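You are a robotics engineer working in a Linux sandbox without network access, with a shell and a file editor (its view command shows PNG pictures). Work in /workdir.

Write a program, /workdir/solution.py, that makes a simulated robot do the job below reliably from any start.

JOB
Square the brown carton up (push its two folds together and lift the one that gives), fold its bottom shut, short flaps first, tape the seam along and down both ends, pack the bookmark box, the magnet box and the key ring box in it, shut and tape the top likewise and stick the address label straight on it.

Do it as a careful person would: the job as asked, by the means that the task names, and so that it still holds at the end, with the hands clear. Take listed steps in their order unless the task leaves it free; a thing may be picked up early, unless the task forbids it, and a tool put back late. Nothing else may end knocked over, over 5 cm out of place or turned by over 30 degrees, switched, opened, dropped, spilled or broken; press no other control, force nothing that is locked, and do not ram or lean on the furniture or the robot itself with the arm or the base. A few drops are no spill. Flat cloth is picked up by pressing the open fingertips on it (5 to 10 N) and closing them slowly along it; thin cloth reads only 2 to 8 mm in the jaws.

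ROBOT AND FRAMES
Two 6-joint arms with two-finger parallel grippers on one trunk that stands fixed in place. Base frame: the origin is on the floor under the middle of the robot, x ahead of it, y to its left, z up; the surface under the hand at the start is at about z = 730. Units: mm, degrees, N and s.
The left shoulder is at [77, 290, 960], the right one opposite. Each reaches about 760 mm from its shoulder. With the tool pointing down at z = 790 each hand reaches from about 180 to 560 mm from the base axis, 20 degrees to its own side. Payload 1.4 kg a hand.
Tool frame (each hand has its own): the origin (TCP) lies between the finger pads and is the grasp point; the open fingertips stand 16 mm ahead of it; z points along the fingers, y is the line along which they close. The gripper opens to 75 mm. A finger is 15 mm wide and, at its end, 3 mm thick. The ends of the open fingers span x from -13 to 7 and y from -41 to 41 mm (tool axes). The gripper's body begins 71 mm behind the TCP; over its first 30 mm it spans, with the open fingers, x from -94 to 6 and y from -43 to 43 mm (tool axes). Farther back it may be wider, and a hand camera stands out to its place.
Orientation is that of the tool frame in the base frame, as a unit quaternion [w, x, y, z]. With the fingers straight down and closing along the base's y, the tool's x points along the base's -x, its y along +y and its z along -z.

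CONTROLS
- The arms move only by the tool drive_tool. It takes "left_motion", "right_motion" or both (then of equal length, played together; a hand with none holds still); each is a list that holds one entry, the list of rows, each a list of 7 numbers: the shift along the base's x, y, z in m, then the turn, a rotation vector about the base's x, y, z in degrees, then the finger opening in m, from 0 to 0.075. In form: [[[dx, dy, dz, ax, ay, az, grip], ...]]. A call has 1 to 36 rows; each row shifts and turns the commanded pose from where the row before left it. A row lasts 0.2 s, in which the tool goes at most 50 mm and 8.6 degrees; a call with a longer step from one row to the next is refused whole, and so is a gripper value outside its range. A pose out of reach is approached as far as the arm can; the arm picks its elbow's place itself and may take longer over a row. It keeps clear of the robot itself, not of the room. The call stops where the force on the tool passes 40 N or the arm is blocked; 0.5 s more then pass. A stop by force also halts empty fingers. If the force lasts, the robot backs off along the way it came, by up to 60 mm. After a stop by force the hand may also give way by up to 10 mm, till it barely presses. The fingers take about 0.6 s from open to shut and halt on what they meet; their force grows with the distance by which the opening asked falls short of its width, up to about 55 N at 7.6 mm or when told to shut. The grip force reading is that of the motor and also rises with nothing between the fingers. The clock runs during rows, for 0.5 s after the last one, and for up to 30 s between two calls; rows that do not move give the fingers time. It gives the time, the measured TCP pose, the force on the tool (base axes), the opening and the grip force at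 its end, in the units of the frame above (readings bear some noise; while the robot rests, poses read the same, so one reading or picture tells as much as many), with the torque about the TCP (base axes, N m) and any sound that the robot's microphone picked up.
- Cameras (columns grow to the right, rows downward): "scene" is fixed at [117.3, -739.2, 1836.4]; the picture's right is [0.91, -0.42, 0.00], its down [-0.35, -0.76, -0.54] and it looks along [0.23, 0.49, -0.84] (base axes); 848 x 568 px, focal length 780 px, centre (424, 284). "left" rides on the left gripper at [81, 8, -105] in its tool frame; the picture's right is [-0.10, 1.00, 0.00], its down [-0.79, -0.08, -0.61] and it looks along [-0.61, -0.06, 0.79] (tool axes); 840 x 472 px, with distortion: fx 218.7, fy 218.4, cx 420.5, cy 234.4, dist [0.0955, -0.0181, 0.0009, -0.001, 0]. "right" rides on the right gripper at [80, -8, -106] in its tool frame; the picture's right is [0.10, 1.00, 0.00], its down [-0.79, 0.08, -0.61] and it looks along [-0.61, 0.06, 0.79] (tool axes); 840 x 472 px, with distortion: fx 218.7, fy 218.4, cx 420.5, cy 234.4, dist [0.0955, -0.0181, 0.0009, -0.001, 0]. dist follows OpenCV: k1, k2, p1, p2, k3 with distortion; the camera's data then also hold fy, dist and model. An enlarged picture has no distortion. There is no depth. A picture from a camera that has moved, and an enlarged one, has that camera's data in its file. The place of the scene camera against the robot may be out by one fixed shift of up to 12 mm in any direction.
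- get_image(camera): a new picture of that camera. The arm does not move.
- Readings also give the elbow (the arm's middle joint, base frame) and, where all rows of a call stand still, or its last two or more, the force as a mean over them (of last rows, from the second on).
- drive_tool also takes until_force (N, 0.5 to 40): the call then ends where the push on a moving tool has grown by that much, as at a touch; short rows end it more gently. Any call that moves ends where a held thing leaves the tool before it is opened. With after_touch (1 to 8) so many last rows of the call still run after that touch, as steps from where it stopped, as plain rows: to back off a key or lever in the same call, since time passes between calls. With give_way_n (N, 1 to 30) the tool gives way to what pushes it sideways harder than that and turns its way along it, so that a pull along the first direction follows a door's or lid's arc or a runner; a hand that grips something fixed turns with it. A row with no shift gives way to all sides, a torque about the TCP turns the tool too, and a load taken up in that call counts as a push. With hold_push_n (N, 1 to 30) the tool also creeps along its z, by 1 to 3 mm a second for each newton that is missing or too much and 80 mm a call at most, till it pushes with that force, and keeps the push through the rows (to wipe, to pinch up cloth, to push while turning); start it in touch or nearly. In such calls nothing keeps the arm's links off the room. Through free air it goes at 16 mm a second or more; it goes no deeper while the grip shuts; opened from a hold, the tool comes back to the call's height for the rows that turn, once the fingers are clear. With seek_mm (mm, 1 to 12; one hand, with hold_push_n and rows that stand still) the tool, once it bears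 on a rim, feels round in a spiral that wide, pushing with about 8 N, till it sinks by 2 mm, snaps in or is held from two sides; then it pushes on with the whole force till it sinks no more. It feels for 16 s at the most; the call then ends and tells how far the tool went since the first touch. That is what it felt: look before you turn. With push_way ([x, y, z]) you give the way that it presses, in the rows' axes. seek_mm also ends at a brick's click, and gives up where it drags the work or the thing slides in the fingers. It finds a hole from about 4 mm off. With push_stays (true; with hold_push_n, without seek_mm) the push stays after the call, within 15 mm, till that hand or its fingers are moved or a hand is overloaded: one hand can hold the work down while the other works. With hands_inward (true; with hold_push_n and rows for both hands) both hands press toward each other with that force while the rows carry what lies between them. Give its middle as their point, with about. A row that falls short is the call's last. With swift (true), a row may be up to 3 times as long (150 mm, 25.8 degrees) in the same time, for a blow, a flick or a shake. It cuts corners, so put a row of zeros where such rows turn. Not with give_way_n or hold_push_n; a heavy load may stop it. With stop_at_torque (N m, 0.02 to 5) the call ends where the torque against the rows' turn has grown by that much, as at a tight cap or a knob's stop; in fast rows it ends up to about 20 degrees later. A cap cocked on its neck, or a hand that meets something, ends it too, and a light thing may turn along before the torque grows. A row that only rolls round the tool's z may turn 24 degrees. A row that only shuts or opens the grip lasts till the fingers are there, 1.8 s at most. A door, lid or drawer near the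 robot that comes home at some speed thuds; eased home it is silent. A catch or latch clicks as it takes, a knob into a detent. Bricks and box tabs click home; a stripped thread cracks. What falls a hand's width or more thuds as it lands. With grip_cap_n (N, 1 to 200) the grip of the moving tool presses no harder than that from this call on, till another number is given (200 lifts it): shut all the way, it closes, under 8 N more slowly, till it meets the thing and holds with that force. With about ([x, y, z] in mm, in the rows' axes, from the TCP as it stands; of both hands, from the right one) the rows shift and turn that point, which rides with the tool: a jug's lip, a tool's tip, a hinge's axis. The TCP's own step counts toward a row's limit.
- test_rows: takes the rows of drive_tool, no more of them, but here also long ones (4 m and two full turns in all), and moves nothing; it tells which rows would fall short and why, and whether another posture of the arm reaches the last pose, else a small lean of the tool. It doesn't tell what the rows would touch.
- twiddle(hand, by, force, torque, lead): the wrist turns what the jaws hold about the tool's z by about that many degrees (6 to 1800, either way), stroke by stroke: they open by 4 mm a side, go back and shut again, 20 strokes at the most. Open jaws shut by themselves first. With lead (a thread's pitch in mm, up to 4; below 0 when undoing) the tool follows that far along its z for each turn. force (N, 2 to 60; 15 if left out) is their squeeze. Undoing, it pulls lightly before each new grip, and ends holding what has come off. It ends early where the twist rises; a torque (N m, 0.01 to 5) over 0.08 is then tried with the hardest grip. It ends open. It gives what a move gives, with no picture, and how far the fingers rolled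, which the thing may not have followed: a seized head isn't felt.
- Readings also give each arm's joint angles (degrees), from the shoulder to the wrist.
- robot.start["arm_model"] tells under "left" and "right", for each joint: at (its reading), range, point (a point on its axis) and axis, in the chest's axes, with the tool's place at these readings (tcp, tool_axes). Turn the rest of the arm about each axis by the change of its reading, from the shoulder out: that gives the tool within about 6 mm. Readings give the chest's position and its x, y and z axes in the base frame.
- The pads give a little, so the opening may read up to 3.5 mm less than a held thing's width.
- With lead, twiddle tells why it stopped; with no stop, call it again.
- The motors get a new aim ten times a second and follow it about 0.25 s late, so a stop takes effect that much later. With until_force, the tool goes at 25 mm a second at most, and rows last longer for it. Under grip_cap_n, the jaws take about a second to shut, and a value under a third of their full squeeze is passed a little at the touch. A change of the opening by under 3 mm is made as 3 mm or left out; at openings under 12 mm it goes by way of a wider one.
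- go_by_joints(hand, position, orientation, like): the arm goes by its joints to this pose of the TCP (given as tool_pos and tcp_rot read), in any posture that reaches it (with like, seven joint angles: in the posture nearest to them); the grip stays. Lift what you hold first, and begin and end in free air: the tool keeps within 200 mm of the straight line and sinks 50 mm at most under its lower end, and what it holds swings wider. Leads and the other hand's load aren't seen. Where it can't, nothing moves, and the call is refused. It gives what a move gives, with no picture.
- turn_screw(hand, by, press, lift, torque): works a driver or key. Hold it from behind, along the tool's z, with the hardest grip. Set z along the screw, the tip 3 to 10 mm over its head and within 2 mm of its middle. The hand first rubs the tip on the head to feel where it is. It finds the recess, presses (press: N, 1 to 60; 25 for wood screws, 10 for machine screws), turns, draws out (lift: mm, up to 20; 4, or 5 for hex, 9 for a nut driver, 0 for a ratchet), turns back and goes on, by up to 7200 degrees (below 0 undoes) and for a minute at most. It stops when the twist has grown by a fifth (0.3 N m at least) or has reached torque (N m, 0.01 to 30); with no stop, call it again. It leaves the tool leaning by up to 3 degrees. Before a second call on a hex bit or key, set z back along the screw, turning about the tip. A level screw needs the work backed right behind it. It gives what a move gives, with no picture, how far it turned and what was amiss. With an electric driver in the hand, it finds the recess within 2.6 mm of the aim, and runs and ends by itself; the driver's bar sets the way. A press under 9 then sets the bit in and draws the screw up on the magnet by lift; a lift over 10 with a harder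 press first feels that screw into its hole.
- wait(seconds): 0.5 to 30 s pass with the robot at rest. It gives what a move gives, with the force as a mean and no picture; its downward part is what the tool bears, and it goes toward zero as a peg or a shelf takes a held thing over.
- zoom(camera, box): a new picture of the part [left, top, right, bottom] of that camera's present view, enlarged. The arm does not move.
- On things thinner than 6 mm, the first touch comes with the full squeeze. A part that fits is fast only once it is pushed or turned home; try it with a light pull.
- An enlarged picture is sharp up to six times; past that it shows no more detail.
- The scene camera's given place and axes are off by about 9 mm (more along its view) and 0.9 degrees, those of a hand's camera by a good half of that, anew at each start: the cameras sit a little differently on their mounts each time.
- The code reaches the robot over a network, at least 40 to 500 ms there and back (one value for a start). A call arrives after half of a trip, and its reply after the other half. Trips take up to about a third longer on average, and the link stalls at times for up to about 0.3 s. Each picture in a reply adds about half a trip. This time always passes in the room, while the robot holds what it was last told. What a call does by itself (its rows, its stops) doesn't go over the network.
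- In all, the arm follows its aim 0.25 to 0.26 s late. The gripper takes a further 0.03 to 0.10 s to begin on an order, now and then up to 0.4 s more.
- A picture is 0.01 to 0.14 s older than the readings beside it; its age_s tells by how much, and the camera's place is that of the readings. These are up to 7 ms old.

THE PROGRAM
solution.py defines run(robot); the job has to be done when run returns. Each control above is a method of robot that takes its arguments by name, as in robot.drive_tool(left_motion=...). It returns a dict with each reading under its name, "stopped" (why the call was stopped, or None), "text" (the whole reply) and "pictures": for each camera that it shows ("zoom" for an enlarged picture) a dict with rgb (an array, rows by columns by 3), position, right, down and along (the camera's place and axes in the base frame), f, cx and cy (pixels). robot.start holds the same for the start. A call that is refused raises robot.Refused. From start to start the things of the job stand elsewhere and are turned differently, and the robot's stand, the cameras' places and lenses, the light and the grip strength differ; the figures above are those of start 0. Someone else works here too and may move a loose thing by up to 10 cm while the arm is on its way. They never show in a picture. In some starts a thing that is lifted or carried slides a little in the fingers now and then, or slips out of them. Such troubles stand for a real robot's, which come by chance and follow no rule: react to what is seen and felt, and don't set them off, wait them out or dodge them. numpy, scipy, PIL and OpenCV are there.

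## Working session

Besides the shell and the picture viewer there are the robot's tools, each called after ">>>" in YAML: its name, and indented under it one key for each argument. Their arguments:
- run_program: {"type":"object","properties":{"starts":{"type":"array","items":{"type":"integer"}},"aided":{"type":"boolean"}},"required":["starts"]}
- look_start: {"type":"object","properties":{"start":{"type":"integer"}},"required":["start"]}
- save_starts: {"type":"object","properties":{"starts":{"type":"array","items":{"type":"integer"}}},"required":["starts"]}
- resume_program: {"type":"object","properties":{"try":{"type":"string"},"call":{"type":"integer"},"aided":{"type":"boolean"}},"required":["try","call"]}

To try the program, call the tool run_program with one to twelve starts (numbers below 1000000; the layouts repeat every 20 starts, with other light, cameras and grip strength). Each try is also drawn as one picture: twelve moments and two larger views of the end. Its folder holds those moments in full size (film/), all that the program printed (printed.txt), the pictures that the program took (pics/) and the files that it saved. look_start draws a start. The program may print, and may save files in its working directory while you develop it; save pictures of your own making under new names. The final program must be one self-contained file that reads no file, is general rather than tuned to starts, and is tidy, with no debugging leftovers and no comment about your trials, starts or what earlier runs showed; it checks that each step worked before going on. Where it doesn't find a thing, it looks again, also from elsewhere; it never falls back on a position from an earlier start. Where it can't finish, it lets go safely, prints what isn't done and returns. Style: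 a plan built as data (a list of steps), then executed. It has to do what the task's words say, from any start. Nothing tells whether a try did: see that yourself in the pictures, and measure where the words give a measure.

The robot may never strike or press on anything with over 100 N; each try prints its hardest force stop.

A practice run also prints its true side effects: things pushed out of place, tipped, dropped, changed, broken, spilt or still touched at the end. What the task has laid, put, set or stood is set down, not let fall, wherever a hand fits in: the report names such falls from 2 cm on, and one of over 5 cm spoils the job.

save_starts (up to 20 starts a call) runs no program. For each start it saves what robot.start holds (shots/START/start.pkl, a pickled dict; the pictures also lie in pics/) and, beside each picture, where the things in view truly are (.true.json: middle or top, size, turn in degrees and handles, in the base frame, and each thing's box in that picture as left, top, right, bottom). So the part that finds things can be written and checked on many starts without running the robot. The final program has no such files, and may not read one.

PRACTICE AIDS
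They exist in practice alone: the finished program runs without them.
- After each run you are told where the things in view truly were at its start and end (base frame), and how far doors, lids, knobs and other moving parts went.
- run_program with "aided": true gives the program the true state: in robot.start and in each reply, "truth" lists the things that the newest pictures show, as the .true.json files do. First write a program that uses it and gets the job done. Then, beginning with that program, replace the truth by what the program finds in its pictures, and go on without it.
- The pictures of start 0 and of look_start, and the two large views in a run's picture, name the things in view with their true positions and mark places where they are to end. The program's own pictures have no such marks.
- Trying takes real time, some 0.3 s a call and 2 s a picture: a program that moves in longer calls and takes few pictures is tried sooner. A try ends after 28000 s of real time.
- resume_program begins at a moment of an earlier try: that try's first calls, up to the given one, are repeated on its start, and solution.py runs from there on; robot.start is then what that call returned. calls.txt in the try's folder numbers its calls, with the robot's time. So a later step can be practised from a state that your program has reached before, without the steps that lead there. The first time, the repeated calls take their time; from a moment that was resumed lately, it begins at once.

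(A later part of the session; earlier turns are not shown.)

>>> resume_program:
  try: "053_start7"
  call: 213
  aided: true

```text
start 7: the program ran to its end; ended at 358 s after 25 calls; force stops 0; side effects: none; picture: runs/065_start7/film.png
truly, at the start (base frame, mm): brown carton middle [443.0, -89.0, 732.0], turned -87.0 degrees; bookmark box middle [459.0, 279.0, 742.0], turned 51.0 degrees; brown carton inside top [399.0, -92.0, 813.0], turned -87.0 degrees; magnet box middle [523.0, 127.0, 746.0], turned 24.0 degrees; key ring box middle [373.0, 126.0, 744.0], turned -145.0 degrees; address label middle [695.0, 114.0, 805.0], turned -94.0 degrees; brown carton left bottom flap middle [354.0, -64.0, 738.0], turned to 0.0 degrees (shut 90.0, open 0.0); brown carton front bottom flap middle [352.0, -94.0, 732.0], turned to 0.0 degrees (shut 90.0, open 0.0); brown carton left wall middle [441.0, -59.0, 738.0], turned to 2.0 degrees (shut 90.0, open 0.0); brown carton back bottom flap middle [361.0, -254.0, 741.0], turned to 0.0 degrees (shut 90.0, open 0.0); brown carton right bottom flap middle [367.0, -284.0, 735.0], turned to -0.0 degrees (shut 90.0, open 0.0); brown carton back wall middle [452.0, -249.0, 741.0], turned to 178.0 degrees (shut 90.0, open 0.0); brown carton left top flap middle [529.0, -54.0, 738.0], turned to 0.0 degrees (shut 90.0, open 0.0); brown carton front top flap middle [534.0, -84.0, 732.0], turned to 0.0 degrees (shut 90.0, open 0.0); brown carton right wall middle [454.0, -279.0, 735.0], turned to 2.0 degrees (shut 90.0, open 0.0); chipboard gift tag middle [170.0, 690.0, 761.0], turned 6.0 degrees
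truly, at the end (base frame, mm): brown carton middle [359.0, -254.0, 732.0], turned -16.0 degrees; bookmark box middle [459.0, 279.0, 742.0], turned 51.0 degrees; brown carton inside top [347.0, -297.0, 813.0], turned -16.0 degrees; magnet box middle [523.0, 127.0, 746.0], turned 24.0 degrees; key ring box middle [373.0, 126.0, 744.0], turned -145.0 degrees; address label middle [695.0, 114.0, 805.0], turned -94.0 degrees; brown carton back bottom flap middle [348.0, -303.0, 855.0], turned to 90.2 degrees (shut 90.0, open 0.0); brown carton left bottom flap middle [279.0, -279.0, 813.0], turned to 89.9 degrees (shut 90.0, open 0.0); brown carton front bottom flap middle [345.0, -302.0, 772.0], turned to 90.1 degrees (shut 90.0, open 0.0); brown carton back wall middle [361.0, -254.0, 895.0], turned to 90.9 degrees (shut 90.0, open 0.0); brown carton right bottom flap middle [416.0, -319.0, 814.0], turned to 89.9 degrees (shut 90.0, open 0.0); brown carton back top flap middle [387.0, -167.0, 895.0], turned to 1.1 degrees (shut 90.0, open 0.0); brown carton left wall middle [253.0, -223.0, 814.0], turned to 89.1 degrees (shut 90.0, open 0.0); brown carton right wall middle [468.0, -285.0, 814.0], turned to 89.1 degrees (shut 90.0, open 0.0); teal tape gun middle [436.0, -497.0, 759.0], turned 44.0 degrees; brown carton right top flap middle [492.0, -201.0, 813.0], turned to 0.4 degrees (shut 90.0, open 0.0)
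truly, parts that move: brown carton left bottom flap turns from 90 (shut) to 0 (open) degrees: 0 at the start, 0 to 90 on the way, 89.9 at the end; brown carton front bottom flap turns from 90 (shut) to 0 (open) degrees: 0 at the start, 0 to 90.2 on the way, 90.1 at the end; brown carton left wall turns from 90 (shut) to 0 (open) degrees: 2 at the start, 2 to 89.1 on the way, 89.1 at the end; brown carton back bottom flap turns from 90 (shut) to 0 (open) degrees: 0 at the start, 0 to 90.3 on the way, 90.2 at the end; brown carton right bottom flap turns from 90 (shut) to 0 (open) degrees: -0 at the start, -0 to 90 on the way, 89.9 at the end; brown carton back wall turns from 90 (shut) to 0 (open) degrees: 178 at the start, 90.9 to 178 on the way, 90.9 at the end; brown carton left top flap turns from 90 (shut) to 0 (open) degrees: 0 at the start, 0 to 0 on the way, -0 at the end; brown carton front top flap turns from 90 (shut) to 0 (open) degrees: 0 at the start, 0 to 1.2 on the way, 1.2 at the end
```

```bash
cd /workdir/dev; ./L 170; ./Z scene 4 .45
```

```text
#1 start t=318 L[474.4 344.1 977.9] F[-0.8  0.2 -0.6] g0 R[ 426.  -539.5  898.7] F[-0.1 -0.6 -1. ] g60 in[409, -98, 906] y-47 w89 b:90,90,90,? t:?,0,1,?
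best left (np.float64(30.98565726112841), (-100, 50, -150))
best right (np.float64(26.768653832825578), (80, 40, 150))
#3 beside t=322 L[447.3  40.1 885.6] F[-0.9  0.3  0.5] g0 R[ 369.7 -241.   889.1] F[1.3 0.8 0.2] g0 in[409, -98, 906] y-47 w89 b:90,90,90,90 t:?,0,1,?
#5 steer t=327 L[352.6  64.3 883.4] F[ 1.  -0.3 -0.1] g0 R[ 449.  -162.7  889.5] F[-2.  -0.9  0.1] g0 in[412, -52, 906] y-13 w89 b:90,90,90,90 t:?,0,1,?
steered [411.8 -56.4 861. ] 74.74488129694222
best left (np.float64(45.34343865674653), (-80, 50, -90))
best right (np.float64(18.88526329025126), (60, 60, 90))
#9 foot t=333 R[ 385.5 -156.   747.1] F[-0.1 -1.5 -0.3] g0 in[412, -52, 906] y-13 w89 b:90,90,90,90 t:-0,0,1,?
#10 20 t=338 L[417.7 -24.8 954.6] F[-0.1  0.4 -0.7] g0 in[412, -52, 906] y-13 w89 b:90,90,90,90 t:-0,0,1,?
   th 20 [ 399.9 -106.7  879.6] err [ 1.3 -2.2 -2. ] tilt 18.496714032117243
#12 receive t=341 R[ 363.1 -257.7  858.5] F[0.2 0.1 1.7] g0 in[412, -52, 906] y-13 w89 b:90,90,90,90 t:-0,0,1,?
   th 20 [ 399.9 -106.7  879.6] err [ 1.3 -2.2 -2. ] tilt 18.496714032117243
#14 40 t=345 L[ 396.6 -101.6  978.9] F[-2.   2.  -0.2] g0 in[382, -181, 919] y-13 w89 b:90,90,90,90 t:-0,0,1,?
   th 44 [ 389.1 -158.2  881.7] err [ 7.4  8.5 -0.5] tilt 38.30497559248976
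#17 lower t=348 R[ 353.6 -288.8  813.5] F[-0.8  0.1  1.4] g0 in[368, -240, 893] y-13 w89 b:90,90,90,90 t:-0,0,1,?
   th 60 [ 389.1 -158.2  881.7] err [18.1 47.9 14. ] tilt 38.30497559248976
#19 lower t=351 R[ 349.4 -305.7  771.1] F[ 0.2 -1.4 -1.7] g0 in[368, -240, 893] y-13 w89 b:90,90,90,90 t:-0,0,1,1
   th 75 [ 370.2 -234.2  840.8] err [ 8.   3.9 -3.7] tilt 73.11942808021455
#21 lower t=353 R[ 347.2 -312.6  746. ] F[-0.2  0.3  0.3] g0 in[368, -240, 893] y-13 w89 b:90,90,90,90 t:-0,0,1,1
   th 85 [ 366.4 -247.7  825.1] err [9.  8.1 0.6] tilt 81.92814824590334
#23 out t=356 R[ 327.9 -344.5  761.2] F[-0.6 -0.8 -1.1] g0 in[368, -240, 893] y-13 w89 b:90,90,90,90 t:-0,0,1,1
   th 90 [ 366.4 -247.7  825.1] err [11.  15.6 11.7] tilt 81.92814824590334
/workdir/runs/065_start7 10 (1524, 765)
```

View /workdir/w/a.png

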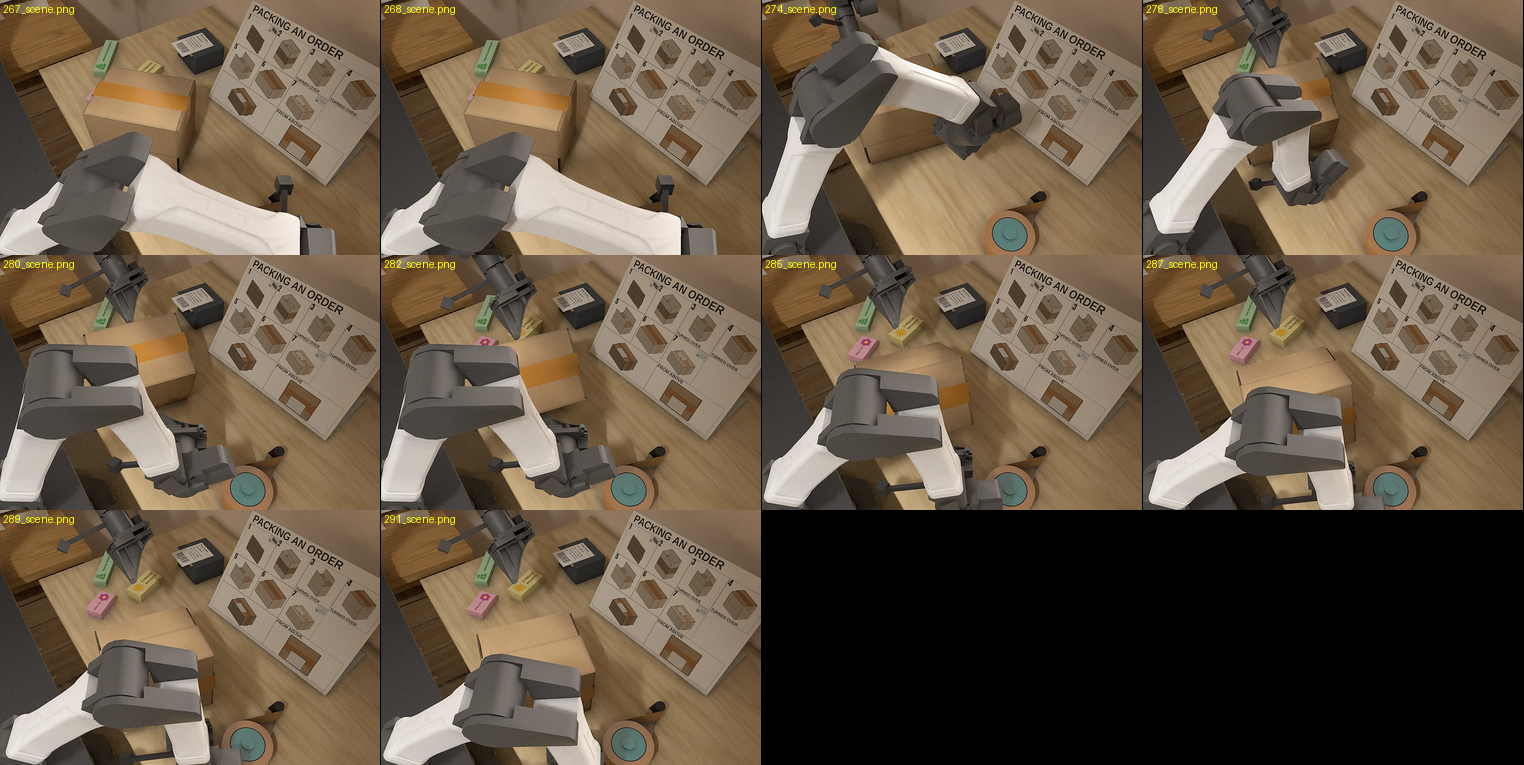

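```bash
cd /workdir/dev; cat > g13.py <<'E'
from hdr import *
exec(open('c5.py').read())
ends=(131,53)
for c,yaw in(((360,-254),-106),((400,-254),-100),((330,-254),-110)):
  c0=V(*c,813.4); R0=Rz(yaw); TB=tube_boxes(c0,R0,90,ends)
  for spot,yaw1 in(((400,-130),-165),((400,-130),-135),((400,-130),-106)):
    res=[]
    for m in(20,30):
     for side in(1,-1):
      for a in(-60,-30,0,30):
        for ga in range(-15,61,15):
            P=stand_path(c0,R0,90,ends,spot,yaw1,a,ga,m,side); p,R=P[0][:2]; q,k=ik('left',p,R)
            if q is None or k<0: continue
            k=min(k,slack('left',p-55*R[:,2],R,60,()),*[10+2*gap_to(hull('left',p,R,60,q),B) for B in TB])
            for p,R,_,_ in P: k=min(k,slack('left',p,R,20,()))
            res.append((round(k),m,side,a,ga))
    print(c,yaw,spot,yaw1,sorted(res)[::-1][:5])
E
python3 g13.py
```

```text
(360, -254) -106 (400, -130) -165 [(43, 20, -1, -30, 30), (39, 20, -1, -60, 30), (35, 30, -1, -30, 45), (35, 30, -1, -30, 30), (35, 30, -1, -60, 30)]
(360, -254) -106 (400, -130) -135 [(43, 20, -1, -30, 30), (39, 20, -1, -60, 30), (35, 30, -1, -30, 45), (35, 30, -1, -30, 30), (35, 30, -1, -60, 30)]
(360, -254) -106 (400, -130) -106 [(35, 30, -1, -30, 45), (30, 30, -1, -30, 60), (28, 20, -1, -30, 45), (26, 30, -1, -60, 45), (23, 20, -1, -60, 45)]
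(400, -254) -100 (400, -130) -165 [(42, 20, -1, -30, 30), (39, 20, -1, -60, 30), (35, 30, -1, -30, 45), (35, 30, -1, -30, 30), (35, 30, -1, -60, 30)]
(400, -254) -100 (400, -130) -135 [(42, 20, -1, -30, 30), (39, 20, -1, -60, 30), (35, 30, -1, -30, 45), (35, 30, -1, -30, 30), (35, 30, -1, -60, 30)]
(400, -254) -100 (400, -130) -106 [(35, 30, -1, -30, 45), (32, 30, -1, -60, 45), (31, 30, -1, -30, 60), (30, 20, -1, -30, 45), (26, 20, -1, -60, 45)]
(330, -254) -110 (400, -130) -165 [(43, 20, -1, -30, 30), (39, 20, -1, -60, 30), (35, 30, -1, -30, 45), (35, 30, -1, -30, 30), (35, 30, -1, -60, 30)]
(330, -254) -110 (400, -130) -135 [(43, 20, -1, -30, 30), (39, 20, -1, -60, 30), (35, 30, -1, -30, 45), (35, 30, -1, -30, 30), (35, 30, -1, -60, 30)]
(330, -254) -110 (400, -130) -106 [(35, 30, -1, -30, 45), (28, 20, -1, -30, 45), (15, 30, -1, -60, 30), (15, 20, -1, -60, 30), (14, 30, -1, -60, 45)]
```

```bash
cd /workdir/dev; cat >> c10.py <<'E'
def lying(b):
    c,a,n=rigid(b); x=unit([a[0],a[1],0]); return V(c[0],c[1],813.4),Rz(np.degrees(np.arctan2(x[1],x[0])))
def stand2(b,spot,yaw1,c0=None,R0=None,lift=1):
    if c0 is None: c0,R0=lying(b)
    h='left'; P=stand_path(c0,R0,90,(131,53),spot,yaw1,-30,30,20,-1); p,R=P[0][:2]
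    travel(b,right=PARK['right'],left=(p-90*R[:,2]+[0,0,20],R,62)); b.go({h:(p-55*R[:,2],)},{h:(p,)},{h:(None,None,45)},tag='at flap')
    b.go({h:(None,None,0)},grip_cap_n=7,tag='pinch')
    def rep(c): b.look(); cc,a,n=rigid(b); print('   err',cc-c,'axis',a*100,b.angles())
    b.go(*[{h:(p,R,0)} for p,R,_,_ in P[1:4]],v=9,tag='raise'); rep(P[3][2])
    for p,R,c,Rc in P[4:]:
        b.go({h:(p,R,0)},v=15,grip_cap_n=30,tag='raise'); rep(c)
    shift(b,h,[0,0,-18],v=4,tag='down'); b.go({h:(None,None,40)},lax=True); shift(b,h,[0,0,70],tag='free'); travel(b,left=PARK['left']); rep(c)
E
cat > t30.py <<'E'
def run(robot):
    b=Bot(robot); travel(b,right=PARK['right']); b.look(); b.show('start')
    if DRY: stand2(b,(400,-130),-150,V(360,-254,813.4),Rz(-106))
    else: stand2(b,(400,-130),-150)
E
./mk c1.py c3.py c4.py c5.py c6.py c7.py c8.py c9.py c10.py t30.py; ./dry 065 -1;  tail -1 ../runs/065_start7/calls.txt
```

```text
dry ok
238 357.6 s drive_tool
```

>>> resume_program:
  try: "065_start7"
  call: 238
  aided: true

```text
start 7: the program ran to its end; ended at 385 s after 20 calls; force stops 0; side effects: none; picture: runs/066_start7/film.png
truly, at the start (base frame, mm): brown carton middle [443.0, -89.0, 732.0], turned -87.0 degrees; bookmark box middle [459.0, 279.0, 742.0], turned 51.0 degrees; brown carton inside top [399.0, -92.0, 813.0], turned -87.0 degrees; magnet box middle [523.0, 127.0, 746.0], turned 24.0 degrees; key ring box middle [373.0, 126.0, 744.0], turned -145.0 degrees; address label middle [695.0, 114.0, 805.0], turned -94.0 degrees; brown carton left bottom flap middle [354.0, -64.0, 738.0], turned to 0.0 degrees (shut 90.0, open 0.0); brown carton front bottom flap middle [352.0, -94.0, 732.0], turned to 0.0 degrees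 (shut 90.0, open 0.0); brown carton left wall middle [441.0, -59.0, 738.0], turned to 2.0 degrees (shut 90.0, open 0.0); brown carton back bottom flap middle [361.0, -254.0, 741.0], turned to 0.0 degrees (shut 90.0, open 0.0); brown carton right bottom flap middle [367.0, -284.0, 735.0], turned to -0.0 degrees (shut 90.0, open 0.0); brown carton back wall middle [452.0, -249.0, 741.0], turned to 178.0 degrees (shut 90.0, open 0.0); brown carton left top flap middle [529.0, -54.0, 738.0], turned to 0.0 degrees (shut 90.0, open 0.0); brown carton front top flap middle [534.0, -84.0, 732.0], turned to 0.0 degrees (shut 90.0, open 0.0); brown carton right wall middle [454.0, -279.0, 735.0], turned to 2.0 degrees (shut 90.0, open 0.0); chipboard gift tag middle [170.0, 690.0, 761.0], turned 6.0 degrees
truly, at the end (base frame, mm): brown carton middle [470.0, -92.0, 782.0], turned -61.0 degrees; bookmark box middle [459.0, 279.0, 742.0], turned 51.0 degrees; magnet box middle [523.0, 127.0, 746.0], turned 24.0 degrees; key ring box middle [373.0, 126.0, 744.0], turned -145.0 degrees; address label middle [695.0, 114.0, 805.0], turned -94.0 degrees; teal tape gun middle [436.0, -497.0, 759.0], turned 44.0 degrees; brown carton back top flap middle [328.0, -174.0, 874.0], turned to -0.0 degrees (shut 90.0, open 0.0); chipboard gift tag middle [170.0, 690.0, 761.0], turned 6.0 degrees; chipboard gift tag middle [340.0, 690.0, 761.0], turned -7.0 degrees; brown carton right top flap middle [453.0, -230.0, 870.0], turned to 0.4 degrees (shut 90.0, open 0.0)
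truly, parts that move: brown carton left bottom flap turns from 90 (shut) to 0 (open) degrees: 0 at the start, 0 to 90 on the way, 89.9 at the end; brown carton front bottom flap turns from 90 (shut) to 0 (open) degrees: 0 at the start, 0 to 90.2 on the way, 90.1 at the end; brown carton left wall turns from 90 (shut) to 0 (open) degrees: 2 at the start, 2 to 89.1 on the way, 89 at the end; brown carton back bottom flap turns from 90 (shut) to 0 (open) degrees: 0 at the start, 0 to 90.3 on the way, 90.2 at the end; brown carton right bottom flap turns from 90 (shut) to 0 (open) degrees: -0 at the start, -0 to 90 on the way, 89.9 at the end; brown carton back wall turns from 90 (shut) to 0 (open) degrees: 178 at the start, 90.9 to 178 on the way, 91 at the end; brown carton left top flap turns from 90 (shut) to 0 (open) degrees: 0 at the start, 0 to 0 on the way, -0 at the end; brown carton front top flap turns from 90 (shut) to 0 (open) degrees: 0 at the start, 0 to 1.2 on the way, 1 at the end
```

```bash
cd /workdir/dev; ./L 170; ./Z scene 4 .45; tail -1 ../runs/066_start7/calls.txt
```

```text
#2 start t=360 L[404.3 -80.4 994.7] F[ 0.2  0.4 -0.4] g0 R[ 172.4 -541.7 1022. ] F[0.4 0.2 0. ] g0 in[347, -297, 813] y-16 w89 b:90,90,90,90 t:-0,0,1,1
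#4 at flap t=364 L[ 357.3 -150.9  899.7] F[0.1 1.  0.9] g45 in[347, -297, 813] y-16 w89 b:90,90,90,90 t:-0,0,1,1
#5 pinch t=367 L[ 357.4 -152.5  902.8] F[0.2 0.8 1.8] g14 in[346, -298, 814] y-16 w89 b:90,90,90,90 t:-0,0,1,-6
#6 raise t=369 L[ 341.2 -147.3  956.2] F[ 0.4 -0.7 -1.2] g4 in[346, -298, 814] y-16 w89 b:90,90,90,90 t:-0,0,1,-1
   err [ -1.9   5.3 -15.2] axis [-25.1 -82.2 -51.1] in[346, -298, 814] y-16 w89 b:90,90,90,90 t:-0,0,1,-1
#8 raise t=371 L[ 333.7 -145.6  974.9] F[-0.5  0.5 -1.5] g3 in[346, -298, 814] y-16 w89 b:90,90,90,90 t:-0,0,1,-1
   err [ -2.3   7.7 -12.7] axis [-21.  -67.1 -71.1] in[346, -298, 814] y-16 w89 b:90,90,90,90 t:-0,0,1,-1
#10 raise t=372 L[ 325.6 -144.9  975. ] F[-1.6  2.  -1.2] g3 in[346, -298, 814] y-16 w89 b:90,90,90,90 t:-0,0,1,-1
   err [-1.1  7.4 -8.3] axis [-21.9 -44.8 -86.7] in[346, -298, 814] y-16 w89 b:90,90,90,90 t:-0,0,1,-1
#12 raise t=374 L[ 317.2 -145.   951.6] F[ 0.1 -1.3 -0.8] g3 in[346, -298, 814] y-16 w89 b:90,90,90,90 t:-0,0,1,-2
   err [-1.8  4.3 -8.7] axis [-20.  -19.  -96.1] in[346, -298, 814] y-16 w89 b:90,90,90,90 t:-0,0,1,-2
#14 raise t=376 L[ 308.6 -144.3  903.8] F[-0.2 -0.8 -0.8] g3 in[346, -298, 814] y-16 w89 b:90,90,90,90 t:-0,0,1,-2
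   err [ -4.1   4.6 -10.9] axis [ -5.    1.  -99.9] in[346, -298, 814] y-16 w89 b:90,90,90,90 t:-0,0,1,-2
#16 down t=378 L[ 310.8 -147.1  888.8] F[-1.   1.1  2.7] g3 in[346, -298, 814] y-16 w89 b:90,90,90,90 t:-0,0,1,0
#18 free t=381 L[ 311.  -145.9  954.5] F[-0.5  0.7 -1.4] g40 in[346, -298, 814] y-16 w89 b:90,90,90,90 t:-0,0,1,-0
   err [  2.7  -0.  -21. ] axis [   0.    0. -100.] in[346, -298, 814] y-16 w89 b:90,90,90,90 t:-0,0,1,-0
/workdir/runs/066_start7 7 (1524, 510)
258 385.1 s get_image
```

View /workdir/w/a.png

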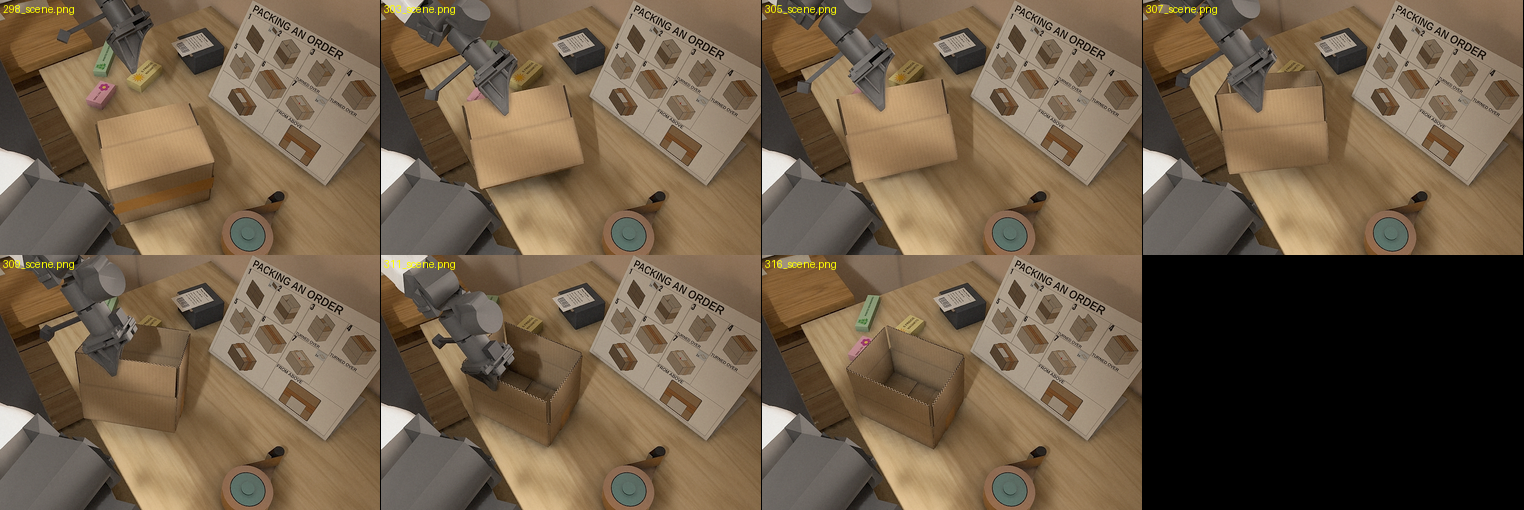

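```bash
cd /workdir/dev; cat > g14.py <<'E'
from hdr import *
for t in(-15,0,10,20,30):
  o=[]
  for r in range(200,701,50):
    zs=[z for z in range(740,1150,10) if ik('left',V(60+r,300,z),tool(0,t))[1]>4]
    o.append((r,zs[0],zs[-1]) if zs else (r,))
  print(t,*o)
E
python3 g14.py
```

```text
-15 (200, 740, 960) (250, 740, 950) (300, 740, 930) (350, 740, 890) (400, 740, 820) (450,) (500,) (550,) (600,) (650,) (700,)
0 (200, 740, 1010) (250, 740, 1010) (300, 740, 1000) (350, 740, 980) (400, 740, 950) (450, 740, 890) (500,) (550,) (600,) (650,) (700,)
10 (200, 740, 1050) (250, 740, 1050) (300, 740, 1050) (350, 740, 1040) (400, 740, 1010) (450, 740, 970) (500, 740, 890) (550,) (600,) (650,) (700,)
20 (200, 740, 1080) (250, 740, 1090) (300, 740, 1100) (350, 740, 1090) (400, 740, 1070) (450, 740, 1040) (500, 740, 980) (550, 740, 880) (600,) (650,) (700,)
30 (200, 770, 1120) (250, 740, 1140) (300, 740, 1140) (350, 740, 1140) (400, 740, 1120) (450, 740, 1100) (500, 740, 1050) (550, 740, 980) (600, 740, 860) (650,) (700,)
```

```bash
cd /workdir/dev; cat > c11.py <<'E'
def settle(b,h,p,R,n=2,tag=None):
    for i in range(n):
        x,M=b.pose(h); e=p-x; r=rotvec(R@M.T)
        if np.linalg.norm(e)<1.5 and np.linalg.norm(r)<1: break
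        b.go({h:(b.cmd[h][0]+e,rv(r*.8)@b.cmd[h][1])})
    if tag: print(tag,h,'err',b.pose(h)[0]-p,rotvec(b.pose(h)[1]@R.T))
WIDTH={'bookmark box':42,'magnet box':55,'key ring box':52}
def thing(b,n):
    t=b.truth[n]; return V(*t['centre']),t['yaw']
def relay(b,n,spot):
    c,yaw=thing(b,n); h='left'; d=c-BASE[h]; az=np.degrees(np.arctan2(d[1],d[0])); yaw=az+(yaw-az+90)%180-90
    p=V(c[0],c[1],752)
    for t in(0,5,10,15,20,25):
        G=rv(Rz(az)@V(0,-t,0)*0)@tool(yaw,t)
        if ik(h,p+[0,0,70],G)[1]>3: break
    travel(b,right=PARK['right'],left=(p+[0,0,70],G,75)); b.go({h:(p+[0,0,35],)}); settle(b,h,p+[0,0,35],G); shift(b,h,[0,0,-35],v=10); settle(b,h,p,G,tag='L at')
    b.go({h:(None,None,0)},grip_cap_n=14,tag='grip'); q=V(*spot,752); G2=Rz(-yaw)@G
    shift(b,h,[0,0,55],v=12); travel(b,left=(q+[0,0,55],G2)); b.go({h:(q+[0,0,12],)}); settle(b,h,q+[0,0,12],G2); shift(b,h,[0,0,-11],v=4,tag='down')
    b.go({h:(None,None,75)},lax=True); shift(b,h,[0,0,70]); travel(b,left=PARK['left']); b.look(); print(n,thing(b,n))
def pack(b,n,C,Q,k,u,w):
    """k: side of the carton that the tip leans to"""
    c,yaw=thing(b,n); h='right'; yaw=(yaw+90)%180-90; G=tool(yaw,15); ut=27*k
    p=V(c[0],c[1],752)+Rz(yaw)@[(ut-u)*k,0,0]
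    travel(b,right=(p+[0,0,230],G,75)); b.go({h:(p+[0,0,35],)}); settle(b,h,p+[0,0,35],G); shift(b,h,[0,0,-35],v=10); settle(b,h,p,G,tag='R at')
    b.go({h:(None,None,0)},grip_cap_n=14,tag='grip'); b.go({h:(p+[0,0,205],)},v=20)
    G2=Q@tool(90*k,15); at=lambda w,z,du=0:V(*C[:2],z)+Q@[w,ut+du,0]
    travel(b,right=(at(w*.6,957),G2)); settle(b,h,at(w*.6,957),G2,tag='over'); b.look('right'); b.look()
    b.go({h:(at(w*.6,860)+b.cmd[h][0]-b.pose(h)[0],)},v=15,tag='in'); b.go({h:(at(w,795)+b.cmd[h][0]-b.pose(h)[0],)},v=10,tag='in'); settle(b,h,at(w,795),G2); b.look('right')
    shift(b,h,[0,0,-34],v=6,tag='down'); b.go({h:(None,None,WIDTH[n]+12)},lax=True); shift(b,h,[0,0,40],v=12); b.go({h:(at(w*.6,860),)},{h:(at(w*.6,945),)},v=15,tag='out'); b.look('right'); print(n,b.truth[n])
E
cat > t31.py <<'E'
def run(robot):
    b=Bot(robot); travel(b,right=PARK['right']); b.look(); b.show('start')
    if DRY:
        stand2(b,(400,-200),-165,V(360,-254,813.4),Rz(-106)); C,Q=V(400,-200,783),Rz(15)
    else: stand2(b,(400,-200),-165); C,Q=upright(b)
    print(C,yaw_of(Q))
    for n,k,u,w in(('key ring box',1,60,30),('magnet box',-1,-48,30),('bookmark box',1,0,-35)):
        relay(b,n,(350,10))
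        if DRY: b.truth[n]=dict(centre=[350,10,745],yaw=0); b.note=lambda r:0
        else: C,Q=upright(b); print(C,yaw_of(Q))
        pack(b,n,C,Q,k,u,w)
    travel(b,right=PARK['right']); b.look(); print(upright(b))
E
./mk c1.py c3.py c4.py c5.py c6.py c7.py c8.py c9.py c10.py c11.py t31.py; ./dry 065 -1
```

```text
dry ok
```

>>> resume_program:
  try: "065_start7"
  call: 238
  aided: true

```text
start 7: the program ran to its end; ended at 566 s after 131 calls; force stops 0; side effects: magnet box was let fall 2 cm into its place; picture: runs/067_start7/film.png
truly, at the start (base frame, mm): brown carton middle [443.0, -89.0, 732.0], turned -87.0 degrees; bookmark box middle [459.0, 279.0, 742.0], turned 51.0 degrees; brown carton inside top [399.0, -92.0, 813.0], turned -87.0 degrees; magnet box middle [523.0, 127.0, 746.0], turned 24.0 degrees; key ring box middle [373.0, 126.0, 744.0], turned -145.0 degrees; address label middle [695.0, 114.0, 805.0], turned -94.0 degrees; brown carton left bottom flap middle [354.0, -64.0, 738.0], turned to 0.0 degrees (shut 90.0, open 0.0); brown carton front bottom flap middle [352.0, -94.0, 732.0], turned to 0.0 degrees (shut 90.0, open 0.0); brown carton left wall middle [441.0, -59.0, 738.0], turned to 2.0 degrees (shut 90.0, open 0.0); brown carton back bottom flap middle [361.0, -254.0, 741.0], turned to 0.0 degrees (shut 90.0, open 0.0); brown carton right bottom flap middle [367.0, -284.0, 735.0], turned to -0.0 degrees (shut 90.0, open 0.0); brown carton back wall middle [452.0, -249.0, 741.0], turned to 178.0 degrees (shut 90.0, open 0.0); brown carton left top flap middle [529.0, -54.0, 738.0], turned to 0.0 degrees (shut 90.0, open 0.0); brown carton front top flap middle [534.0, -84.0, 732.0], turned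 to 0.0 degrees (shut 90.0, open 0.0); brown carton right wall middle [454.0, -279.0, 735.0], turned to 2.0 degrees (shut 90.0, open 0.0); chipboard gift tag middle [170.0, 690.0, 761.0], turned 6.0 degrees
truly, at the end (base frame, mm): brown carton middle [511.0, -169.0, 782.0], turned -68.0 degrees; bookmark box middle [412.0, -223.0, 749.0], turned 115.0 degrees; brown carton inside top [435.0, -200.0, 738.0], turned -68.0 degrees; magnet box middle [484.0, -236.0, 765.0], turned -65.0 degrees; key ring box middle [443.0, -136.0, 751.0], turned -58.0 degrees; address label middle [695.0, 114.0, 805.0], turned -94.0 degrees; brown carton back top flap middle [360.0, -234.0, 874.0], turned to -0.1 degrees (shut 90.0, open 0.0); teal tape gun middle [436.0, -497.0, 759.0], turned 44.0 degrees; brown carton right top flap middle [479.0, -306.0, 870.0], turned to -1.4 degrees (shut 90.0, open 0.0); brown carton back wall middle [361.0, -234.0, 782.0], turned to 91.0 degrees (shut 90.0, open 0.0); chipboard gift tag middle [170.0, 690.0, 761.0], turned 6.0 degrees; chipboard gift tag middle [340.0, 690.0, 761.0], turned -7.0 degrees; brown carton right wall middle [478.0, -305.0, 782.0], turned to 89.0 degrees (shut 90.0, open 0.0)
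truly, parts that move: brown carton left bottom flap turns from 90 (shut) to 0 (open) degrees: 0 at the start, 0 to 89.9 on the way, 89.8 at the end; brown carton front bottom flap turns from 90 (shut) to 0 (open) degrees: 0 at the start, 0 to 90.1 on the way, 90.1 at the end; brown carton left wall turns from 90 (shut) to 0 (open) degrees: 2 at the start, 2 to 89.1 on the way, 89 at the end; brown carton back bottom flap turns from 90 (shut) to 0 (open) degrees: 0 at the start, 0 to 90.2 on the way, 90.1 at the end; brown carton right bottom flap turns from 90 (shut) to 0 (open) degrees: -0 at the start, -0 to 89.9 on the way, 89.8 at the end; brown carton back wall turns from 90 (shut) to 0 (open) degrees: 178 at the start, 90.9 to 178 on the way, 91 at the end; brown carton left top flap turns from 90 (shut) to 0 (open) degrees: 0 at the start, -1.5 to 0 on the way, -1.5 at the end; brown carton front top flap turns from 90 (shut) to 0 (open) degrees: 0 at the start, -0.8 to 10.3 on the way, 0.5 at the end
```

```bash
cd /workdir/dev; ./L 150 | sed 's/ in\[.*//' | tail -n +16; ./Z scene,right 5 .38 7:; tail -1 ../runs/067_start7/calls.txt
```

```text
   err [  5.  -1. -21.] axis [   0.    0. -100.]
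[ 405. -201.  782.] 16.630953706721428
L at left err [ 0.2 -0.6 -0.7] [0.1 0.1 0.2]
#27 grip t=397 L[373.  125.7 750.2] F[0.1 1.  0.6] g51
#32 down t=403 L[350.3  12.1 751.8] F[-1.   1.2 -0.4] g51
key ring box (array([351.,  14., 744.]), 180.0)
[ 405. -201.  782.] 16.630953706721428
R at right err [-0.1  0.9  0.6] [ 0.6 -0.2  0.2]
#44 grip t=423 R[319.3  20.9 752.1] F[ 0.   1.  10.4] g52
over right err [ 0.3 -0.7 -0.1] [-0.  -0.1  0. ]
#50 in t=433 R[ 414.4 -170.1  861.6] F[ 0.1 -0.4  0.8] g52
#51 in t=435 R[ 424.3 -166.   796. ] F[-0.6 -0.9 -0.2] g52
  >> down 54 the right forearm leant on something, up to 13 N
#54 down t=438 R[ 438.2 -161.9  767.5] F[-3.4 -0.1  5.1] g51
  >> None 55 right hand out of reach, approached as far as the arm can: row 1 (row 1: the arm can't take that pose from this posture; short by 0.0 mm 
#57 out t=444 R[ 403.1 -174.4  932. ] F[-1.4  0.8 -0.6] g64
key ring box {'name': 'key ring box', 'centre': [428, -141, 751], 'size': [85, 52, 28], 'yaw': -77, 'tilt': 0, 'foot_top_z': [737, 765]}
L at left err [-0.5 -0.4 -0.9] [-0.1  0.2 -0.4]
#63 grip t=455 L[523.4 127.5 749.5] F[ 0.3 -0.9 -0.2] g54
#69 down t=463 L[350.2   9.8 754.7] F[-0.2 -0.5 -0.6] g54
magnet box (array([349.,  12., 746.]), -1.0)
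[ 424.4 -197.9  782. ] 16.837472625676384
R at right err [5.3 5.4 0.2] [ 1.7 -1.3 -0.3]
#81 grip t=484 R[332.3  20.5 751.6] F[0.2 1.  3.7] g32
over right err [0.4 0.2 0.5] [-0.1  0.1  0.1]
#88 in t=494 R[ 448.8 -219.   862.5] F[-0.5  0.3 -0.2] g32
#89 in t=496 R[ 460.  -215.   795.2] F[-1.4 -0.8 -0.5] g32
  >> down 91 the right forearm leant on something, up to 15 N
#91 down t=498 R[ 470.6 -212.9  768.3] F[-5.8  0.7  3.1] g32
  >> None 92 the right forearm leant on something, up to 14 N
  >> None 93 the right forearm leant on something, up to 5 N
#94 out t=504 R[ 437.5 -223.1  933.2] F[-0.2  0.5 -1. ] g66
magnet box {'name': 'magnet box', 'centre': [486, -238, 765], 'size': [110, 55, 32], 'yaw': -67, 'tilt': 90, 'foot_top_z': [737, 792]}
L at left err [-1.3  0.4 -0.6] [-0.1 -0.  -0.4]
#100 grip t=514 L[457.6 279.1 750.5] F[-0.3  0.1 -0.7] g41
#105 down t=520 L[350.5  10.2 753.5] F[0.9 0.6 0.7] g41
bookmark box (array([352.,  12., 742.]), -1.0)
[ 443.2 -201.   782. ] 22.729732079944696
R at right err [-0.2 -0.2  1.1] [-0.4  0.3  0. ]
#116 grip t=541 R[381.4  16.9 751.9] F[-1.  -0.3  2.2] g41
over right err [-0.8  0.  -0.3] [ 0.  -0.1  0.3]
#122 in t=551 R[ 413.1 -185.2  862.2] F[0.3 0.1 0. ] g41
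#123 in t=553 R[ 401.1 -189.1  794.7] F[ 0.7  0.2 -0.7] g41
#125 down t=555 R[ 399.5 -189.6  760.1] F[-0.1  0.1  0.1] g41
#128 out t=560 R[ 401.4 -187.6  931.8] F[ 1.  -1.3 -1.1] g54
bookmark box {'name': 'bookmark box', 'centre': [412, -223, 749], 'size': [160, 42, 24], 'yaw': 115, 'tilt': 0, 'foot_top_z': [737, 761]}
(array([ 439. , -199.8,  782. ]), array([[ 0.9, -0.4,  0. ],
       [ 0.4,  0.9,  0. ],
       [ 0. ,  0. ,  1. ]]))
/workdir/runs/067_start7 16 (1610, 860)
369 565.7 s get_image
```

View /workdir/w/a.png

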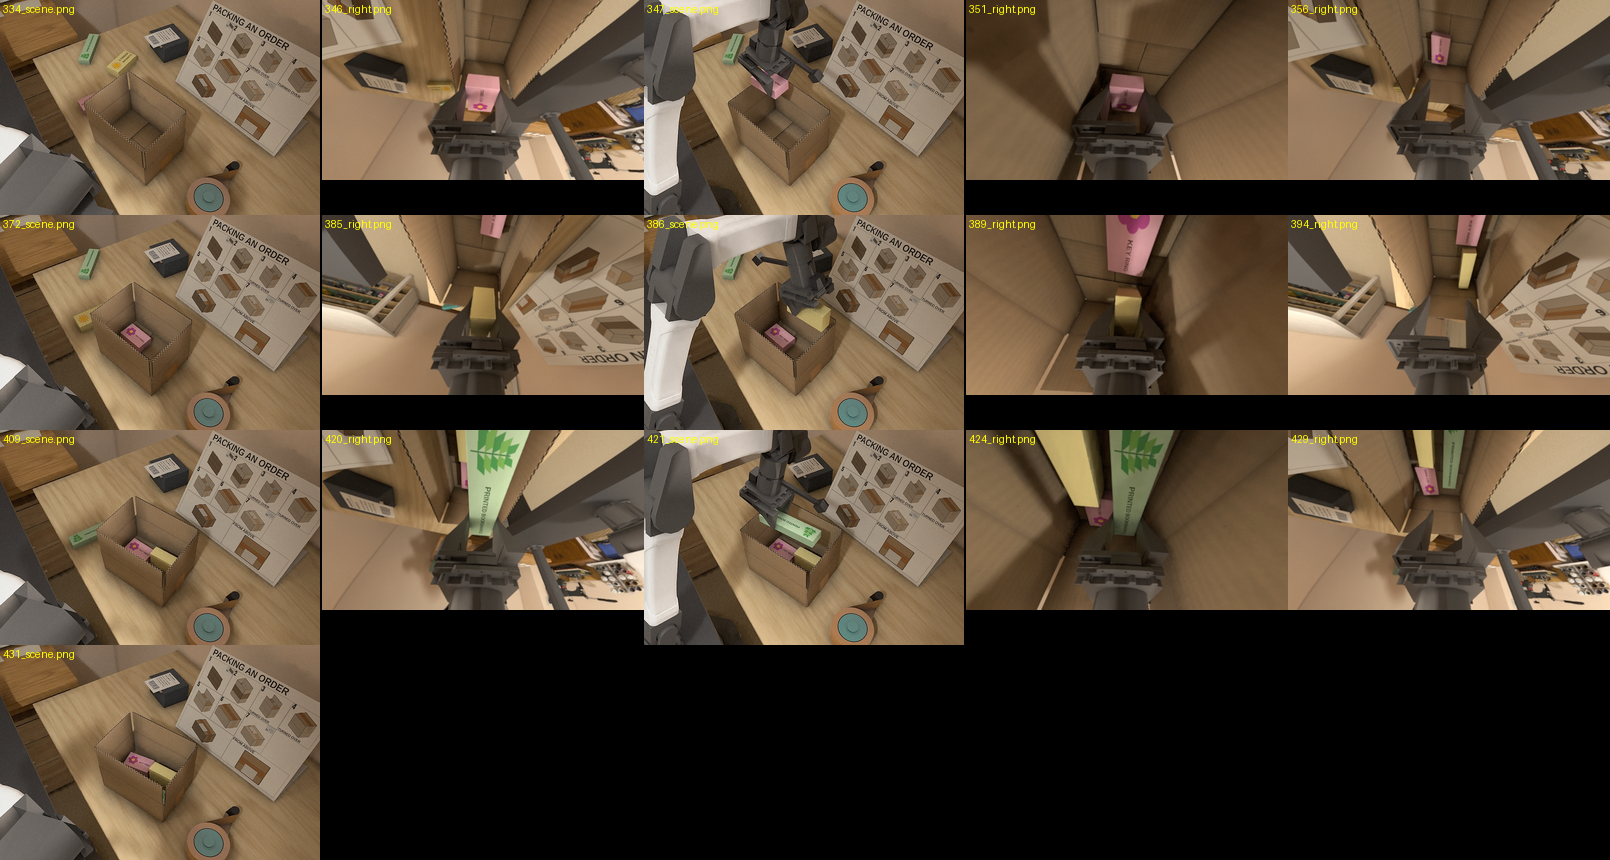

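```bash
cd /workdir; ls runs/067_start7/film; python3 -c "
from PIL import Image
im=Image.open('runs/067_start7/film.png'); print(im.size)
w,h=im.size; im.crop((0,int(h*.55),w,h)).save('w/a.png')"; ls w | head -50
```

```text
00_356s.png
01_371s.png
02_372s.png
03_376s.png
04_386s.png
05_409s.png
06_431s.png
07_455s.png
08_492s.png
09_526s.png
10_549s.png
11_566s.png
(1280, 1000)
a.png
b.png
lay.png
m0.png
m12.png
m16.png
m4.png
m8.png
```

View /workdir/w/a.png

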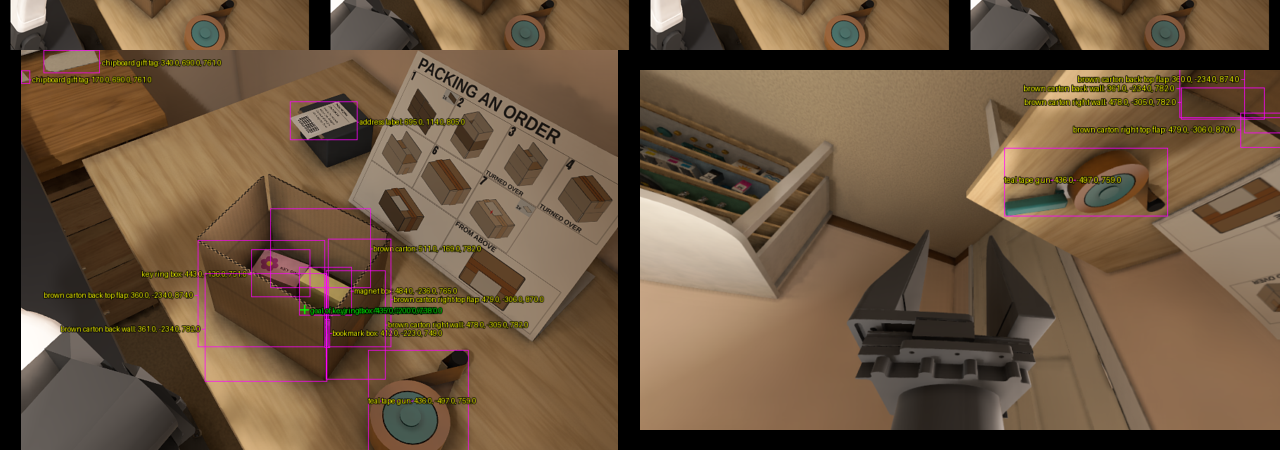

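```bash
cd /workdir/dev; cat > g15.py <<'E'
from hdr import *
from lay import truth
exec(open('c10.py').read().split('def legged')[0])
for s in range(20):
    T=truth(s); t=T.get('address label')
    if not t: print(s,None); continue
    c=V(*t['centre']); yaw=(t['yaw']+90+90)%180-90; P=c+Rz(yaw)@[-50,0,0]; o=[]
    for e in(0,10,20):
        o.append([round(min(slack('left',P-Rz(yaw)@[d,0,0],side_tool(yaw,e,k),30,()) for d in(0,40))) for k in(1,-1)])
    print(s,c,yaw,o,[ (T[n]['centre'][:2],T[n]['yaw']) if n in T else None for n in('bookmark box','magnet box','key ring box')])
for yaw in(46,30,15):
  for w in(-38,38):
    P=V(410,-100,842)+Rz(yaw)@[w,50,0]
    print(yaw,w,[[round(slack('left',P,side_tool(yaw-90,e,k),30,())) for k in(1,-1)] for e in(10,15,20,30)])
E
python3 g15.py
```

```text
0 [680. 113. 805.] -23.0 [[-25, -22], [10, 14], [27, 31]] [([524.0, 173.0], 14.0), ([499.0, 50.0], -18.0), ([341.0, 78.0], -61.0)]
1 [515.  87. 805.] -18.0 [[-54, -60], [-37, -44], [4, -23]] [([321.0, 203.0], 0.0), ([349.0, 119.0], -173.0), ([222.0, 60.0], 163.0)]
2 [671.  44. 805.] 29.0 [[-33, 16], [-31, 0], [-35, -37]] [([405.0, 201.0], -27.0), ([498.0, 89.0], 7.0), ([310.0, 8.0], -177.0)]
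3 [547.  83. 805.] 3.0 [[-31, -46], [11, -26], [34, 11]] [([434.0, 128.0], 64.0), ([391.0, -8.0], 178.0), ([268.0, 52.0], 111.0)]
4 [553.  64. 805.] 13.0 [[2, -35], [24, 11], [30, -21]] [([258.0, 106.0], -116.0), ([443.0, 44.0], 67.0), ([224.0, -41.0], 67.0)]
5 [431.  93. 805.] 3.0 [[-48, -70], [-33, -43], [-14, -21]] [([234.0, -16.0], 101.0), ([324.0, -22.0], 102.0), ([281.0, 121.0], 172.0)]
6 [529.  66. 805.] -6.0 [[-39, -52], [1, -34], [23, 8]] [([311.0, 157.0], -92.0), ([414.0, 61.0], -60.0), ([244.0, 4.0], 1.0)]
7 [695. 114. 805.] -4.0 [[4, -22], [20, 13], [36, 23]] [([459.0, 279.0], 51.0), ([523.0, 127.0], 24.0), ([373.0, 126.0], -145.0)]
8 [650. 192. 805.] -24.0 [[-35, -28], [0, 9], [19, 28]] [([457.0, 276.0], -32.0), ([500.0, 117.0], -4.0), ([356.0, 132.0], -47.0)]
9 [558.   3. 805.] 2.0 [[3, -32], [27, 9], [37, 7]] [([338.0, 107.0], -168.0), ([382.0, -41.0], 1.0), ([235.0, -62.0], 22.0)]
10 [575. 120. 805.] 0.0 [[-35, -47], [4, -30], [25, 11]] [([436.0, 136.0], 145.0), ([589.0, -16.0], -102.0), ([295.0, 158.0], -82.0)]
11 [675.  70. 805.] 0.0 [[9, -22], [26, 14], [41, 18]] [([482.0, 166.0], 4.0), ([557.0, 7.0], -1.0), ([346.0, 85.0], 92.0)]
12 [708.  17. 805.] -30.0 [[8, 11], [22, 26], [27, 33]] [([357.0, 6.0], -96.0), ([558.0, -1.0], 129.0), ([564.0, 141.0], -3.0)]
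13 [607. 124. 805.] 4.0 [[-27, -39], [12, -22], [33, 17]] [([372.0, 143.0], 117.0), ([497.0, 58.0], -57.0), ([341.0, -5.0], -145.0)]
14 [625.  20. 805.] 0.0 [[8, -25], [27, 13], [45, 14]] [([366.0, 138.0], 136.0), ([519.0, -5.0], -35.0), ([350.0, -25.0], -6.0)]
15 [675.  20. 805.] 0.0 [[16, 4], [33, 20], [43, 16]] [([479.0, 127.0], 170.0), ([533.0, -39.0], -101.0), ([432.0, 20.0], 178.0)]
16 [592.  67. 805.] 21.0 [[15, -23], [20, 6], [26, -29]] [([480.0, 97.0], 80.0), ([557.0, -94.0], -72.0), ([381.0, -82.0], -164.0)]
17 [676.  40. 805.] 37.0 [[-45, 6], [-47, -41], [-52, -56]] [([562.0, 94.0], 78.0), ([446.0, 3.0], -178.0), ([364.0, 123.0], 138.0)]
18 [554.  -7. 805.] 25.0 [[5, 6], [10, -42], [19, -57]] [([264.0, 142.0], -30.0), ([403.0, -23.0], 31.0), ([253.0, -82.0], 53.0)]
19 [690. 153. 805.] 23.0 [[20, 4], [32, 16], [36, 5]] [([525.0, 237.0], -41.0), ([525.0, 88.0], -44.0), ([384.0, 143.0], 32.0)]
46 -38 [[-15, 1], [-10, 10], [4, 21], [37, 25]]
46 38 [[1, 0], [11, 10], [21, 21], [32, 31]]
30 -38 [[-22, 3], [8, 13], [19, 23], [26, 37]]
30 38 [[2, 11], [12, 21], [22, 31], [20, 44]]
15 -38 [[-21, 12], [10, 24], [17, 35], [13, 50]]
15 38 [[11, 25], [15, 37], [12, 42], [6, 48]]
```

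```bash
cd /workdir/dev; cat > t32.py <<'E'
def run(robot):
    b=Bot(robot); b.look(); b.show('start'); h='left'
    c=V(695,114,805); Y=Rz(-4); P=c+Y@[-57,0,0]
    R=tool(-50,50); travel(b,right=PARK['right'],left=(P+[-70,130,20],R,75)); b.look('left'); b.look('left',[260,20,580,260]); b.zoom_at(c,200)
    R=side_tool(-4,15,1); at=lambda d,up=0:P+Y@[d,0,up]-R@V(-3,0,16)
    travel(b,left=(at(-50),R,26)); settle(b,h,at(-50),R); b.look('left',[260,80,580,300])
    shift(b,h,Y@[70,0,0],v=10); settle(b,h,at(20),R); b.look('left',[260,80,580,300]); b.zoom_at(P,160)
    b.go({h:(None,None,0)},grip_cap_n=200,tag='pinch'); b.look('left',[260,80,580,300])
    for d in((-20,0,5),(-40,0,10),(-40,0,10),(-40,0,20)):
        shift(b,h,Y@d,v=8,tag='pull'); b.look('left',[160,0,680,300]); b.zoom_at(b.pose(h)[0]+[40,0,0],220); print(b.truth.get('address label'))
E
./mk c1.py c3.py c4.py c5.py c6.py c7.py c8.py c9.py c10.py c11.py t32.py; ./dry 065 0
```

```text
dry ok
```

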